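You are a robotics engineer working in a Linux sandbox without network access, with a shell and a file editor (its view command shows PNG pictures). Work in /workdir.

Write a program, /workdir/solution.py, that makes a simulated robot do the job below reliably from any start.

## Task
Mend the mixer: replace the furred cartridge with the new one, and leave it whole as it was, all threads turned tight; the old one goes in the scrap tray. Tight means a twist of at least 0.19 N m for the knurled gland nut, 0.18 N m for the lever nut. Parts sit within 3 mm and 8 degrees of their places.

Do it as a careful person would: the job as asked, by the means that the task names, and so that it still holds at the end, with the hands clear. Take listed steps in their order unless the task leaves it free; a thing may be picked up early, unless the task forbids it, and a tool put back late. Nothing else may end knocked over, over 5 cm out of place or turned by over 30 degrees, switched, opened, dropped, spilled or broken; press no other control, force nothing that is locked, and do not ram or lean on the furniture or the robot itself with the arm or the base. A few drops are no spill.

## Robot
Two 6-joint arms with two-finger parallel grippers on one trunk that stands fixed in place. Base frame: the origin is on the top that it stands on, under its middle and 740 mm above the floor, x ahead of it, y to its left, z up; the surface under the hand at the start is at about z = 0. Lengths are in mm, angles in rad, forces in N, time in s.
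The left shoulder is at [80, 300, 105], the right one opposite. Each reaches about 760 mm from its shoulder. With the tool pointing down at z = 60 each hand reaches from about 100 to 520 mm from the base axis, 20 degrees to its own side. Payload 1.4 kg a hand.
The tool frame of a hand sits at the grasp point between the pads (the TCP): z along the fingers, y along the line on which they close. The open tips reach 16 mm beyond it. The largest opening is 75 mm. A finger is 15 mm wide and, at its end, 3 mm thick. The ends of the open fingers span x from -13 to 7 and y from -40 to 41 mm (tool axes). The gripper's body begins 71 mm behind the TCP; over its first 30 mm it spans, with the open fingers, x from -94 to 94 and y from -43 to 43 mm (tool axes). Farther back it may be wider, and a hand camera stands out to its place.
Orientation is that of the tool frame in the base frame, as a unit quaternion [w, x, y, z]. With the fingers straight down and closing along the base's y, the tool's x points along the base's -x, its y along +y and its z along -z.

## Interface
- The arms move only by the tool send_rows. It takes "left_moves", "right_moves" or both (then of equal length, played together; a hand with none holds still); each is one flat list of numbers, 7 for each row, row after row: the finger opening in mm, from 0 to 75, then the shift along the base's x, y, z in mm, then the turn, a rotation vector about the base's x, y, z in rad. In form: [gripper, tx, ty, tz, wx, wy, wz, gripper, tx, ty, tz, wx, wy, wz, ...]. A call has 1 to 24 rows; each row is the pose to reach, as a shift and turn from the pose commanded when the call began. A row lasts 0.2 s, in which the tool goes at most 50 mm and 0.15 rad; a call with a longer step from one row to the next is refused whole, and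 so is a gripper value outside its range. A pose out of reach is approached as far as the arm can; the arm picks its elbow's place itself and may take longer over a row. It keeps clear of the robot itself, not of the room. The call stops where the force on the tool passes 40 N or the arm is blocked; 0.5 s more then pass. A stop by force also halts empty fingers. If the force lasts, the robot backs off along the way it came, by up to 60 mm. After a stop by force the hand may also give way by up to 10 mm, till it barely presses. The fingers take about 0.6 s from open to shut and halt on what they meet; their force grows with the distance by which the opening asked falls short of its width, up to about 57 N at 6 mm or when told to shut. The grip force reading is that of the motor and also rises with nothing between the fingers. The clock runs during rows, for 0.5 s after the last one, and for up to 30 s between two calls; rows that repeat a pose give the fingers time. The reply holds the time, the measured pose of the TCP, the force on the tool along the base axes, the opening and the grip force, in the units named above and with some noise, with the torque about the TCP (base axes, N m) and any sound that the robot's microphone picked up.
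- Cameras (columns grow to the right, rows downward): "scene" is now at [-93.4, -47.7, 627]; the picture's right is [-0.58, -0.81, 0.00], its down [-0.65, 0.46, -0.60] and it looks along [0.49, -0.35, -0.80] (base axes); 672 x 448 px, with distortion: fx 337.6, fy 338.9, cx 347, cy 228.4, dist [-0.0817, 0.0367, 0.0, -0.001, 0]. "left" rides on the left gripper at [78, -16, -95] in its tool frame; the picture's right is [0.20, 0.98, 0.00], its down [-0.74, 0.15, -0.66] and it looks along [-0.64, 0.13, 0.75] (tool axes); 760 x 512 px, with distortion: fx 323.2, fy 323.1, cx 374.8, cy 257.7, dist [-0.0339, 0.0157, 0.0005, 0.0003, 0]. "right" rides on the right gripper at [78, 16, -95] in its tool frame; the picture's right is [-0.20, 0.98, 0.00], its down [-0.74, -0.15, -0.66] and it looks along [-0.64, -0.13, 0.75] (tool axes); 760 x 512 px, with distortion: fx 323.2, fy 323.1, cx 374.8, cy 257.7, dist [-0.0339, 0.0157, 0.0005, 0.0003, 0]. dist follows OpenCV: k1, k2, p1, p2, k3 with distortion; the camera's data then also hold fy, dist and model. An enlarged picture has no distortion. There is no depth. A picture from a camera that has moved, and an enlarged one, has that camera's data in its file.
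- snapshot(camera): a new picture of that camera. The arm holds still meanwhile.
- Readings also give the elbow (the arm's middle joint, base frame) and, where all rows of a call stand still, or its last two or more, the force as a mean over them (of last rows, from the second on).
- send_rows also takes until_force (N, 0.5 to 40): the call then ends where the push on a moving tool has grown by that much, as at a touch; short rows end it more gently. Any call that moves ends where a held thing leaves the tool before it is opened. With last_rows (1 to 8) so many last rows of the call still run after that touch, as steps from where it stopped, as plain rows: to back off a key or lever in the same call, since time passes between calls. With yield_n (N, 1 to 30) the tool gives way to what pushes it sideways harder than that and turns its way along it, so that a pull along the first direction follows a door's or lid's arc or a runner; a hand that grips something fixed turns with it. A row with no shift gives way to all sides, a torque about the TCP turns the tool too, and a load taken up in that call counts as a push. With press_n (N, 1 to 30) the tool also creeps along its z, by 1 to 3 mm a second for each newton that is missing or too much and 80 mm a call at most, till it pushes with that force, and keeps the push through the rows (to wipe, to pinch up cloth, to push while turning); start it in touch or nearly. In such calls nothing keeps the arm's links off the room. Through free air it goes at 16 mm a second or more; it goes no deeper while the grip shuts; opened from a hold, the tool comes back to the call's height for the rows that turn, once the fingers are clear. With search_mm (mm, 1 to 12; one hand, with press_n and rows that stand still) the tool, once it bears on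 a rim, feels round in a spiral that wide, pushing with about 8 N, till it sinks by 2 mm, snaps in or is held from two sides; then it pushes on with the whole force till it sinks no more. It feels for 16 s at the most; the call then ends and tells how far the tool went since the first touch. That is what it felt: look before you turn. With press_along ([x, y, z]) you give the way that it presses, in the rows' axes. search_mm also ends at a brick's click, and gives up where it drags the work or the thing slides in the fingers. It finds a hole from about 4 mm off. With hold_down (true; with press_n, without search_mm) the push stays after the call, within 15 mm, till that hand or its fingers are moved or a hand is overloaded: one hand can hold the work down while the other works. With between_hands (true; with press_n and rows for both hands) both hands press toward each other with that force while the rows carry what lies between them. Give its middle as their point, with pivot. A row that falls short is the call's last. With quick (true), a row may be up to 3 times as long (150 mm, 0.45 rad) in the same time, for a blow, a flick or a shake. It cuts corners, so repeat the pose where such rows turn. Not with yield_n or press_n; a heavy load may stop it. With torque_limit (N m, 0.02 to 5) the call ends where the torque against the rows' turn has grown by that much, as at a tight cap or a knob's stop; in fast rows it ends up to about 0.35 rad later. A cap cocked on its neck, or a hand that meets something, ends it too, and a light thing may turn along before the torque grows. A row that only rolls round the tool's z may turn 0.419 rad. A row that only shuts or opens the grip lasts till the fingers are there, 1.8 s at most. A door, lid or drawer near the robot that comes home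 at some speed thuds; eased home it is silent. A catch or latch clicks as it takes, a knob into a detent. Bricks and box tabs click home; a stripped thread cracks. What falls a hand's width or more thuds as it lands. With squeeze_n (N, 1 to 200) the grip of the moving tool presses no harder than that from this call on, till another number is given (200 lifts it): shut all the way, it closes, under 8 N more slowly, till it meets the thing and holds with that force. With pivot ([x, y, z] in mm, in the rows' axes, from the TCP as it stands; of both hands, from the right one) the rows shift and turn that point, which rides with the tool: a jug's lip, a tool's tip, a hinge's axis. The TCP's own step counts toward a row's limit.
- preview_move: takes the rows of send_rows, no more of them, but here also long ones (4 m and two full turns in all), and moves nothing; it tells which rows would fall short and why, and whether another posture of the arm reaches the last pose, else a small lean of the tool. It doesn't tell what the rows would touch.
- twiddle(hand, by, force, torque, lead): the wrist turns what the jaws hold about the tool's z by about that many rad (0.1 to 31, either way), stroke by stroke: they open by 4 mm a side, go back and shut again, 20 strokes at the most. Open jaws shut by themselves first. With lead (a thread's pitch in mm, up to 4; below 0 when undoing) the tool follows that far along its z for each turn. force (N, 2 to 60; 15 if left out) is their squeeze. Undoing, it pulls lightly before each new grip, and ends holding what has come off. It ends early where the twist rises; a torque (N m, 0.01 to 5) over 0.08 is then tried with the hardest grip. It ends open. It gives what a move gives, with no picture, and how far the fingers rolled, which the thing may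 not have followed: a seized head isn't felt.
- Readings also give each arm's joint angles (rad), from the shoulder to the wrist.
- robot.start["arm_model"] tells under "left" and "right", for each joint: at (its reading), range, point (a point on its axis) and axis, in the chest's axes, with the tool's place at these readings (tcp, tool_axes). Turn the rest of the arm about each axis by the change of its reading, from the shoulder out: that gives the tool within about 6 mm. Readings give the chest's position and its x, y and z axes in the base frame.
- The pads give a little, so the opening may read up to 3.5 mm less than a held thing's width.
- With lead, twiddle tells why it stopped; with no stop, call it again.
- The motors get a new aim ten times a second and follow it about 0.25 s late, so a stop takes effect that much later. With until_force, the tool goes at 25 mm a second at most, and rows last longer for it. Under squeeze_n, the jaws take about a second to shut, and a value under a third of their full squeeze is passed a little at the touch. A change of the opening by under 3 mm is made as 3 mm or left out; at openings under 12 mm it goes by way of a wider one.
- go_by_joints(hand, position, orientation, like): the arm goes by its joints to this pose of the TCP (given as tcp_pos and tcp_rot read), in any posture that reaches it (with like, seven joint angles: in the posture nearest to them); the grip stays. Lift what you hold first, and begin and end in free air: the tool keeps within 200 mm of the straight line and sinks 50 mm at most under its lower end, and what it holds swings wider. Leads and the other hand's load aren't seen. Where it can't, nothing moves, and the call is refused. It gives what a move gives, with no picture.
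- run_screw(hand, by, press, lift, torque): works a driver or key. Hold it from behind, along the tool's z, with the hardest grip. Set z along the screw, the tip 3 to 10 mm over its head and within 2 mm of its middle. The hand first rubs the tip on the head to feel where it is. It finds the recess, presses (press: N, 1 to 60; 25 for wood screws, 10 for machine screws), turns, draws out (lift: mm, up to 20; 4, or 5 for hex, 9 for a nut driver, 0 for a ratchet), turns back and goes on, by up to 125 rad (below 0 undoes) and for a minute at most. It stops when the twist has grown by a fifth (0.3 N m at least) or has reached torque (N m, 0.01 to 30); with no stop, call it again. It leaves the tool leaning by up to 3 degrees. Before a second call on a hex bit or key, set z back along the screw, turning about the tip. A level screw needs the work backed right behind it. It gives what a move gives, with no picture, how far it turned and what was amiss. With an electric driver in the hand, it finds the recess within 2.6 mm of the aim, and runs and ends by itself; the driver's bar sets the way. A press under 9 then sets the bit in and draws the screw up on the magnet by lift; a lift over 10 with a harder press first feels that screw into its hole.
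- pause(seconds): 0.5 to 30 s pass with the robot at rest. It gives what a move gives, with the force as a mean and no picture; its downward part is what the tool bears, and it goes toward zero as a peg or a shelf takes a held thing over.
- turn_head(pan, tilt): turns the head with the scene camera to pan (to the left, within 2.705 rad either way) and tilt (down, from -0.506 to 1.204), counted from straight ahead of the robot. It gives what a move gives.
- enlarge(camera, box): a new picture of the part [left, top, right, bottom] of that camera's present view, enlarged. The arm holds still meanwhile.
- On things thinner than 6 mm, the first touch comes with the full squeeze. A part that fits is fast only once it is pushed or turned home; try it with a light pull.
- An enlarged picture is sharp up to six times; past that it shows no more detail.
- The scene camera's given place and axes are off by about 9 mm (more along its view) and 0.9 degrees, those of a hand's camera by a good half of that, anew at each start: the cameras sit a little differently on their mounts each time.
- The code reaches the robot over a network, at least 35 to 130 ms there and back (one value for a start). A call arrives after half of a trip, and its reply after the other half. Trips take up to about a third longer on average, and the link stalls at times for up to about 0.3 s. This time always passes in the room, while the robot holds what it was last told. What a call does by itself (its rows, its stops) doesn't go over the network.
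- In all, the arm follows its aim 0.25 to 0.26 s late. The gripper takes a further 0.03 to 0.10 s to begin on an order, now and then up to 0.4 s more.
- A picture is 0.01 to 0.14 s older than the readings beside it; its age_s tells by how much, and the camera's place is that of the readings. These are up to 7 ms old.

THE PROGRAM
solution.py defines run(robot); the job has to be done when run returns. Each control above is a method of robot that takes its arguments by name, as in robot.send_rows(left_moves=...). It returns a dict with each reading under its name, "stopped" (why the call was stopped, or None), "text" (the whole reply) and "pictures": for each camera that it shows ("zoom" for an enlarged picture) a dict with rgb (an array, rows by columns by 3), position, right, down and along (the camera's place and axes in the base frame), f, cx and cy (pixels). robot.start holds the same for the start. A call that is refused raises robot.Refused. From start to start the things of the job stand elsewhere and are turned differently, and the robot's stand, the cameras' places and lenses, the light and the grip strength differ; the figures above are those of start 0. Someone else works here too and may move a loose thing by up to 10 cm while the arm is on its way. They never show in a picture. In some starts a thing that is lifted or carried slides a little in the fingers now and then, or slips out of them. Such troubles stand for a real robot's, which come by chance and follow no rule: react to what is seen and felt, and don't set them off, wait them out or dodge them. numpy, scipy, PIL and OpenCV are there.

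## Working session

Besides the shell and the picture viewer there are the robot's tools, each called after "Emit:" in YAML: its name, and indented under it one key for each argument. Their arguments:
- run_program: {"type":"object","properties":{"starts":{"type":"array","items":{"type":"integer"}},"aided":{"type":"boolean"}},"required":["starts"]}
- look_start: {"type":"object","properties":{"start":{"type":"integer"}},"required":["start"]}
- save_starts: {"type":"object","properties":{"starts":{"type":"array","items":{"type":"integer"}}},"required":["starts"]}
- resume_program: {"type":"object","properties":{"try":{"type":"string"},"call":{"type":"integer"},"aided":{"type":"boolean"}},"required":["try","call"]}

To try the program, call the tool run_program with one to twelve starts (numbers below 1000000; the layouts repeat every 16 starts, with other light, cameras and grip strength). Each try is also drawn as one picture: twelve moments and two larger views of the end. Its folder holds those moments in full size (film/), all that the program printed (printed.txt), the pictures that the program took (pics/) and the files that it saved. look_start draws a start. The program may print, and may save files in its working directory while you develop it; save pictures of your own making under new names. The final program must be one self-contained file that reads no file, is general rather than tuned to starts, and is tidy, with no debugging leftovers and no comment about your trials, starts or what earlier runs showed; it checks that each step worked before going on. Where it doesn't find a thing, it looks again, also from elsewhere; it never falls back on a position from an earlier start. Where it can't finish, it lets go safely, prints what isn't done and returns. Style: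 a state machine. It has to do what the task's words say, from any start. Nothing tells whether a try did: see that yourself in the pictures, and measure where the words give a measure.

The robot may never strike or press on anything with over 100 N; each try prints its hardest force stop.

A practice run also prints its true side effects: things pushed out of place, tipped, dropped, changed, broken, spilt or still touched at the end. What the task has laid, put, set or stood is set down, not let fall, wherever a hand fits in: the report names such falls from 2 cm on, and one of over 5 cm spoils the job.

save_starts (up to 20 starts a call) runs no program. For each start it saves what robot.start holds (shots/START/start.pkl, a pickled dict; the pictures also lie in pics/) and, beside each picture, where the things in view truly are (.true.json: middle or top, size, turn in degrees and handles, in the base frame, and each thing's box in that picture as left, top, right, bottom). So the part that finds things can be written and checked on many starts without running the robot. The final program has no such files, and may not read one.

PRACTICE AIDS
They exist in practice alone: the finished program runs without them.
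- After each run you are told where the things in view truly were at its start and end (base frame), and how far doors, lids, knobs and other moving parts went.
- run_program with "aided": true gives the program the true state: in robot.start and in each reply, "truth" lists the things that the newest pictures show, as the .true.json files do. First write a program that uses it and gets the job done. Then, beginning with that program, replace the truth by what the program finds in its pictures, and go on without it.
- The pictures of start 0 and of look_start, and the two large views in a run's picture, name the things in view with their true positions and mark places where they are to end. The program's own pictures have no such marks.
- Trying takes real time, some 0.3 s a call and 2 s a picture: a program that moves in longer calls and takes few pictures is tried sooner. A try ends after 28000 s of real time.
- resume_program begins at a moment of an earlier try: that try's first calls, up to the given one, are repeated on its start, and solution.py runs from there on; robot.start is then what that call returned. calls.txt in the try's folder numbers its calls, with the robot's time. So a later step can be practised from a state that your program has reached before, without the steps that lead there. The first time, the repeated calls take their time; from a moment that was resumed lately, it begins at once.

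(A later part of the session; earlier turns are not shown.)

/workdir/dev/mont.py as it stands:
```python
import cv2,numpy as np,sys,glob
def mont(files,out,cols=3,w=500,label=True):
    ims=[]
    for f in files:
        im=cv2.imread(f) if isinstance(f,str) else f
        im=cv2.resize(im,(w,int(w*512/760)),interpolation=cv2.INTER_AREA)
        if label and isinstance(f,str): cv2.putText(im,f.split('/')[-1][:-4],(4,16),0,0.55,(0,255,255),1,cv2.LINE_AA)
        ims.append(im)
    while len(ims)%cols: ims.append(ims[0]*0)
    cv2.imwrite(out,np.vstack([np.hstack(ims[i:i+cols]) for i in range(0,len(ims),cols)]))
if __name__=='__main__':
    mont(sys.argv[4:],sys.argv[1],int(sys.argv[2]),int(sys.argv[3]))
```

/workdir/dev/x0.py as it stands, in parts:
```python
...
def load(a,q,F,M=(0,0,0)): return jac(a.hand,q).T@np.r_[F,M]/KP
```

```bash
cd /workdir; cat dev/e12.py; echo ------; cat dev/e11.py; echo -----; cat dev/e10.py; echo ----; cat dev/e13.py; nproc; free -g
```

```text
def run(robot):
    x=X(robot,STATE); a=x.a
    x.go(x.T(210,-285,150,0.1),fine=False); x.line(x.T(210,-285,28,0.1),fine=False); x.down(16); show(a,'set'); a.grip(55); print(x.th('pressure ring'))
    x.line(a.pose().raised(110),fine=False); a.grip(75)
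    for k,yaw in enumerate((1.57+.5,0.9,-1.0)):
        x.go(x.T(250,-80,152,yaw,0),fine=False,rest=2); a.see_board(x.board); x.pic('c%d'%k,x.stack(35,125,22))
    T=x.T(250,-80,94,0); x.go(T.raised(50),fine=False); x.line(T); x.servo(T); x.state('s14'); a.grip(0,squeeze_n=40); show(a,'cart')
    x.pull(35,'furred cartridge'); x.pic('c3',x.stack(40,160,25)); x.spic('c4',x.stack(30,160))
    x.go(x.T(318,-250,140,0),fine=False); x.line(x.T(318,-307,80,0),fine=False); x.down(63); show(a,'set'); a.grip(55); print(x.th('furred cartridge'))
    x.line(a.pose().raised(60),fine=False); a.grip(75); x.spic('b0',x.stack(20,65))
    for k,T in enumerate((x.T(250,-80,110,0),x.T(250,-80,110,1.57),x.T(250,-80,110,-1.0),x.P(-70,0,130,0,0))):
        if k==0: x.go(T.raised(40),fine=False)
        x.go(T,fine=False,rest=2); a.see_board(x.board); x.pic('b%d'%(k+1),x.stack(30,62,26))
    x.go(x.P(0,0,150,0,0),fine=False); 
    for k,yaw in enumerate((-.6,0.4,1.4,2.4,3.1)):
        x.go(x.T(136,-95,135,yaw,0),fine=False,rest=2); x.pic('n%d'%k,np.array([136,-95,0])+drum(24,0,89,8))
    x.state('s15'); x.truth()
------
def run(robot):
    x=X(robot,STATE); a=x.a
    yaw=wrap(a.pose().yaw-np.pi)
    x.line(x.T(250,-80,166,yaw),stride=10,fine=False,rest=2); show(a); print(x.th('knurled gland nut')); x.pic('v0',x.stack(60,170,28))
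    x.go(x.T(170,-190,160,yaw-.3,-.1),fine=False); x.line(x.T(150,-190,48,yaw-.3),fine=False); x.down(34); show(a,'set'); a.grip(75); print(x.th('knurled gland nut'))
    x.line(x.T(160,-190,140,yaw-.3),fine=False); x.go(x.T(380,-180,170,0.4,-.3),fine=False); x.spic('v1',x.stack(30,125))
    x.go(x.P(0,0,170,0,-.3),fine=False,rest=2); a.see_board(x.board); x.pic('v2',x.stack(40,125,25))
    x.go(x.P(-60,0,140,0,0),fine=False,rest=2); x.pic('v3',x.stack(50,125,20))
    x.go(x.P(0,0,150,1.0,0),fine=False,rest=2); a.see_board(x.board); x.pic('v4',x.stack(40,125,20))
    T=x.T(250,-80,90.5,0); x.go(T.raised(50),fine=False); x.line(T); x.servo(T); x.pic('v5',x.stack(40,125,20)); x.state('s12'); a.grip(0,squeeze_n=20); show(a,'ring')
    x.pull(55,'pressure ring'); x.pic('v6',x.stack(70,145,22)); x.state('s13'); x.truth()
-----
def run(robot):
    x=X(robot,STATE); a=x.a
    x.go(x.T(235,-215,150,0.3),fine=False); x.line(x.T(235,-215,28,0.3),fine=False); x.down(16); show(a,'set'); a.grip(55); print(x.th('scald stop ring'))
    x.line(a.pose().raised(100),fine=False); a.grip(75); x.go(x.P(0,0,155,-1.0),fine=False,rest=2); a.see_board(x.board)
    z=80; T=x.P(0,0,z,-1.0); x.line(T); x.servo(T); x.pic('v0',x.stack(40,125,28)); a.grip(0,squeeze_n=40); show(a,'gland')
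    x.twist(0.025,14); print(x.yaw_of('knurled gland nut'))
    x.arc(1.6,0.5); show(a); print(x.yaw_of('knurled gland nut'))
    for i in range(16):
        z=a.pose().p[2]; aim=a.aim; q=a.joints(); q=q+load(a,q,[0,0,7])+a.bias()
        a.send(a.steps(a.aim,q,20)+[q]); show(a,'pull')
        if a.pose().p[2]>z+3: break
        a.settle(a.solve(a.pose()),rounds=0); a.grip(64); x.arc(-2.0); a.settle(a.solve(x.P(0,0,80+i*0.5,-1.0))); a.grip(0,squeeze_n=30)
        x.arc(2.0,0.7); show(a,'turned'); print(x.yaw_of('knurled gland nut'))
    x.state('s11'); x.pic('v1',x.stack(40,125,28)); x.truth()
----
def run(robot):
    STRICT[0]=False
    x=X(robot,None); a=x.a=Arm(x.link,'right'); t0=time.time()
    q0=a.solve(x.T(300,-330,175,0,-.3)); a.follow([q0],rest=3); a.settle(q0)
    def res(tag): print(tag,(a.aim-a.joints())*1000,x.link.now['clock'])
    for j in (3,4,5):
        for n,st,quick in((1,.1,False),(4,.1,False),(2,.2,True)):
            for s in(-1,1):
                e=np.eye(6)[j]*s*st; a.send([a.aim+e*(i+1) for i in range(n)],quick=quick); r1=(a.aim-a.joints())[j]*1000
                a.send([a.aim]*3); print(j,n,st,s,'%.1f -> %.1f'%(r1,(a.aim-a.joints())[j]*1000))
    a.follow([q0],rest=3); res('home')
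    for k in range(2):
        q=q0+[.1,.05,-.05,.05,.1,.3]*np.array(1-2*k); P=forward('right',q)
        x.link.call('go_by_joints',hand='right',position=P.p.tolist(),orientation=to_quaternion(P.R)); a.aim=q; res('gbj'); a.send([q]*3); res('hold')
        for s in(1,-1):
            a.send(a.steps(a.aim,q+s*.05,30)+[q+s*.05]*4); res('step%d'%s)
    a.follow([q0],rest=3); res('home')
    a.resume_aim(); res('resume'); a.send([a.aim]*3); res('hold')
    for s in(1,-1):
        a.send(a.steps(a.aim,q0+s*.05,30)+[q0+s*.05]*4); res('step%d'%s)
    T=x.T(300,-400,14,0); a.follow([a.solve(T.raised(30))],rest=2); a.grip(30)
    a.follow([a.solve(T.raised(30-i*4)) for i in range(14)],until_force=6); a.aim=a.joints(); show(a); a.send([a.aim]*3); res('after stop'); show(a)
    a.follow([q0],rest=3); res('home')
    for s in(1,-1):
        a.send(a.steps(a.aim,q0+s*.05,30)+[q0+s*.05]*4); res('step%d'%s)
    print('real',time.time()-t0); x.robot.save()
2
               total        used        free      shared  buff/cache   available
Mem:               3           0           3           0           0           3
Swap:              0           0           0
```

```bash
cd /workdir; ls shots/0 shots/0/pics; python3 -c "
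import json
d=json.load(open('shots/2/pics/000_scene.true.json'))
print(json.dumps(d)[:5000])
"; python3 dev/mont.py /tmp/m.png 4 480 $(for i in 0 1 2 3 4 5 6 7 8 9 10 11 12 13 14 15; do echo shots/$i/pics/000_scene.png; done)
```

```text
shots/0:
pics
start.pkl

shots/0/pics:
000_left.json
000_left.png
000_left.true.json
000_right.json
000_right.png
000_right.true.json
000_scene.json
000_scene.png
000_scene.true.json
{"time_s": 0.0, "things": [{"name": "new cartridge", "centre": [475.0, -62.0, 45.0], "size": [40.0, 35.0, 89.0], "yaw": -152.0, "tilt": 0, "foot_top_z": [0.0, 89.0], "box": [338, 213, 349, 238]}, {"name": "chrome sleeve", "centre": [198.0, 85.0, 69.0], "size": [57.0, 57.0, 58.0], "yaw": -45.0, "tilt": 0, "foot_top_z": [40.0, 98.0], "box": [274, 297, 303, 331]}, {"name": "mixer lever", "centre": [178.0, 65.0, 108.0], "size": [30.0, 87.0, 17.0], "yaw": -45.0, "tilt": 0, "foot_top_z": [100.0, 117.0], "box": [276, 295, 315, 331]}, {"name": "lever nut", "centre": [198.0, 85.0, 124.0], "size": [26.0, 26.0, 16.0], "yaw": -45.0, "tilt": 0, "foot_top_z": [116.0, 132.0], "box": [278, 296, 292, 310]}, {"name": "scrap tray", "top": [403.0, -148.0, 4.0], "size": [110.0, 110.0], "yaw": -45.0}, {"name": "scrap tray", "centre": [403.0, -148.0, 13.0], "size": [120.0, 120.0, 25.0], "yaw": -45.0, "tilt": 0, "foot_top_z": [0.0, 25.0], "box": [348, 224, 403, 272]}, {"name": "body wash bottle", "centre": [456.0, -477.0, 52.0], "size": [46.0, 46.0, 104.0], "yaw": -36.0, "tilt": 0, "foot_top_z": [0.0, 104.0], "box": [464, 203, 478, 234]}, {"name": "leaflet", "centre": [320.0, 329.0, 133.0], "size": [420.0, 193.0, 265.0], "yaw": -55.0, "tilt": 0, "foot_top_z": [0.0, 265.0], "box": [3, 167, 290, 379]}]}
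```

View /tmp/m.png

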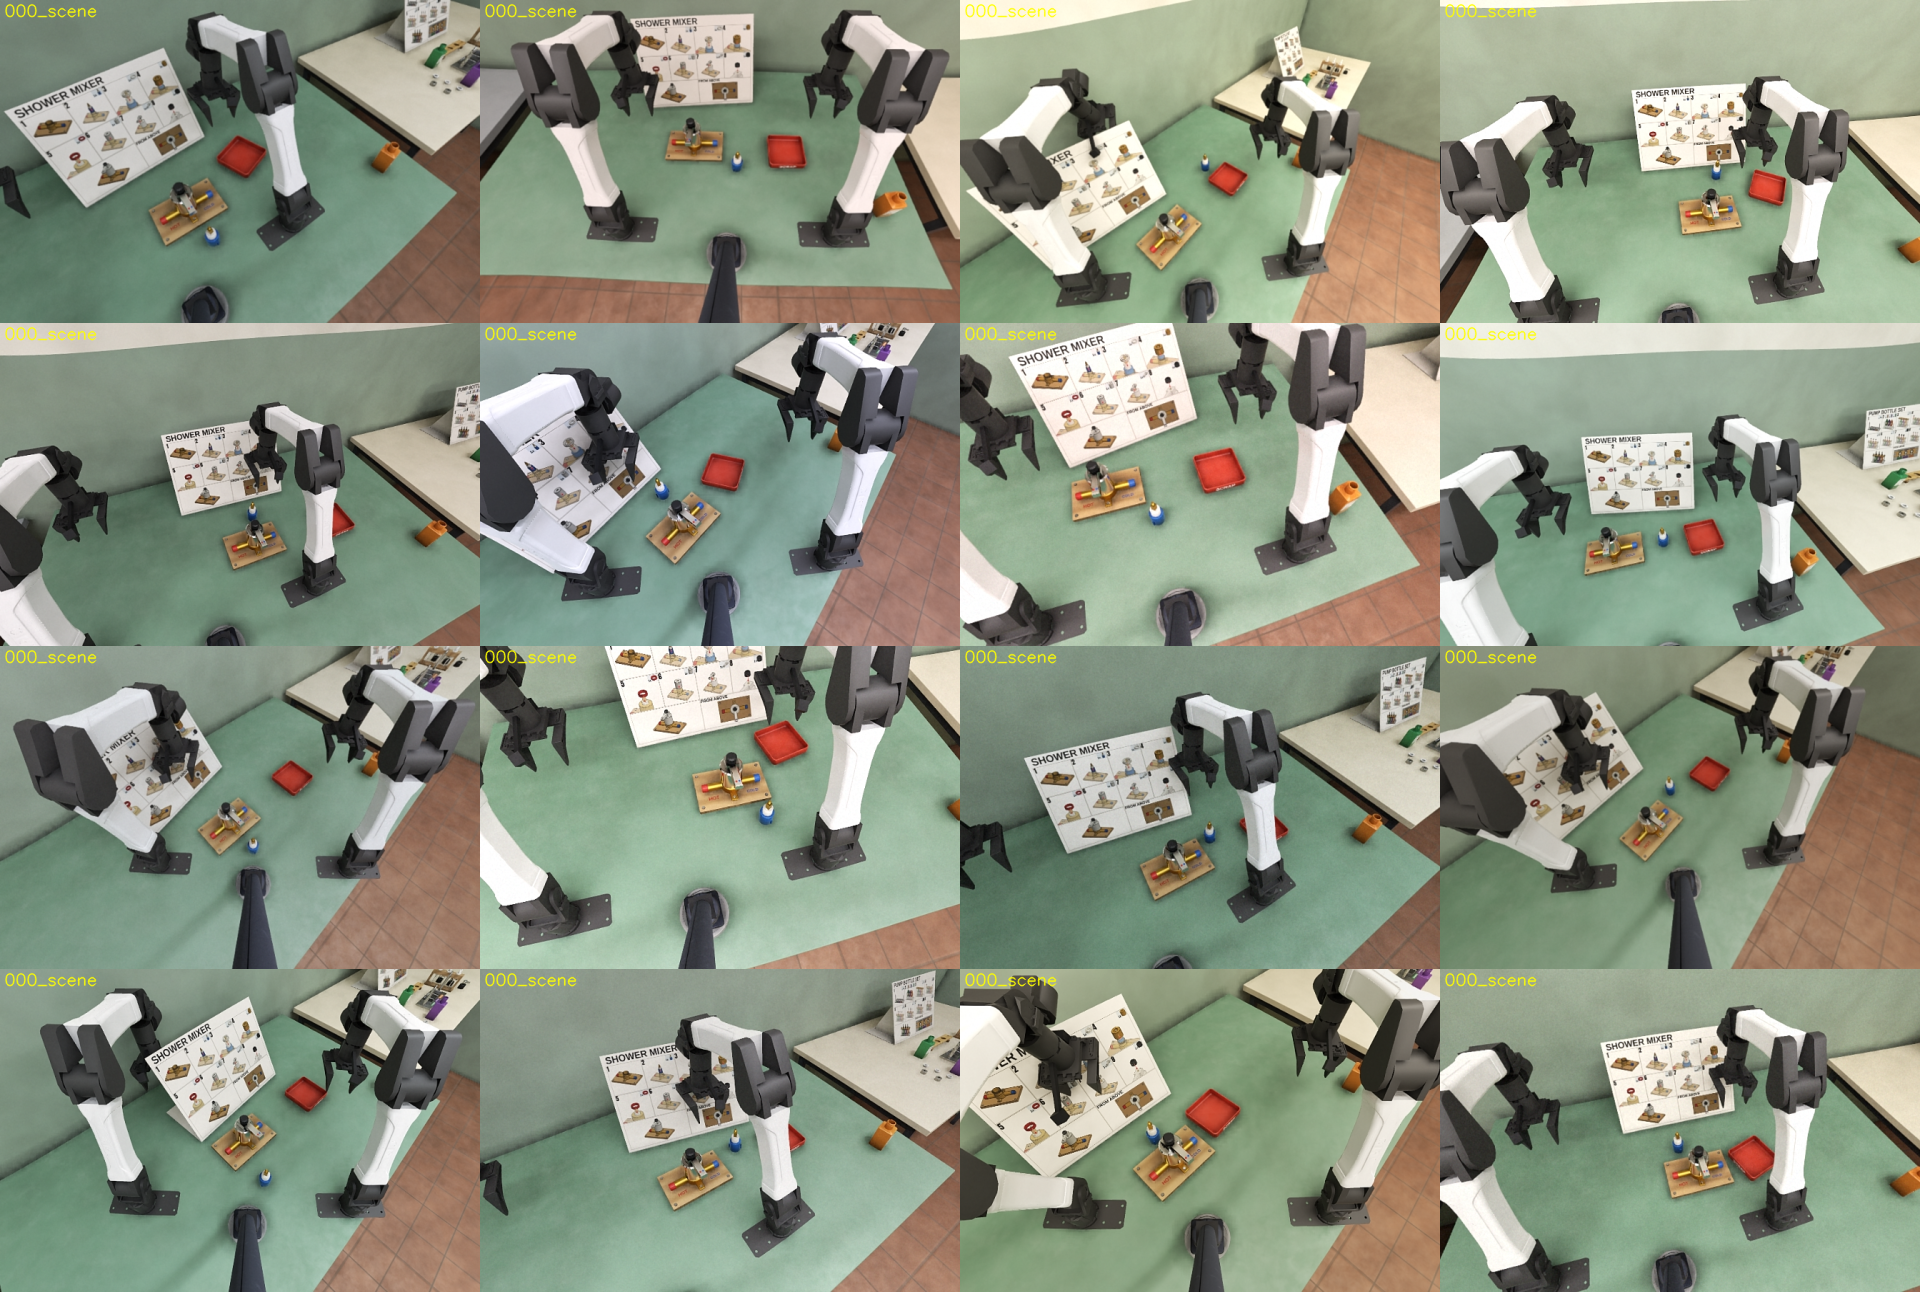

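```bash
cd /workdir; ls runs/0{12,17,19,20,21,22}_start0/*.cam | tr '\n' ' '; python3 dev/mont.py /tmp/m.png 5 400 runs/012_start0/{n0,n1,l0,l1,l2}.png runs/017_start0/{l4,v0,v1,v2}.png runs/019_start0/v[0-6].png runs/020_start0/v[01].png runs/021_start0/v[0-6].png runs/022_start0/{c0,c1,c3,b1,b4,n0,n1,n2,n3,n4}.png
```

```text
runs/012_start0/l0.cam runs/012_start0/l1.cam runs/012_start0/l2.cam runs/012_start0/l3.cam runs/012_start0/l4.cam runs/012_start0/l5.cam runs/012_start0/n0.cam runs/012_start0/n1.cam runs/012_start0/v0.cam runs/017_start0/l2.cam runs/017_start0/l4.cam runs/017_start0/l5.cam runs/017_start0/v0.cam runs/017_start0/v1.cam runs/017_start0/v2.cam runs/017_start0/v3.cam runs/019_start0/v0.cam runs/019_start0/v1.cam runs/019_start0/v2.cam runs/019_start0/v3.cam runs/019_start0/v4.cam runs/019_start0/v5.cam runs/019_start0/v6.cam runs/020_start0/v0.cam runs/020_start0/v1.cam runs/021_start0/v0.cam runs/021_start0/v1.cam runs/021_start0/v2.cam runs/021_start0/v3.cam runs/021_start0/v4.cam runs/021_start0/v5.cam runs/021_start0/v6.cam runs/022_start0/b0.cam runs/022_start0/b1.cam runs/022_start0/b2.cam runs/022_start0/b3.cam runs/022_start0/b4.cam runs/022_start0/c0.cam runs/022_start0/c1.cam runs/022_start0/c2.cam runs/022_start0/c3.cam runs/022_start0/c4.cam runs/022_start0/n0.cam runs/022_start0/n1.cam runs/022_start0/n2.cam runs/022_start0/n3.cam runs/022_start0/n4.cam 
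```

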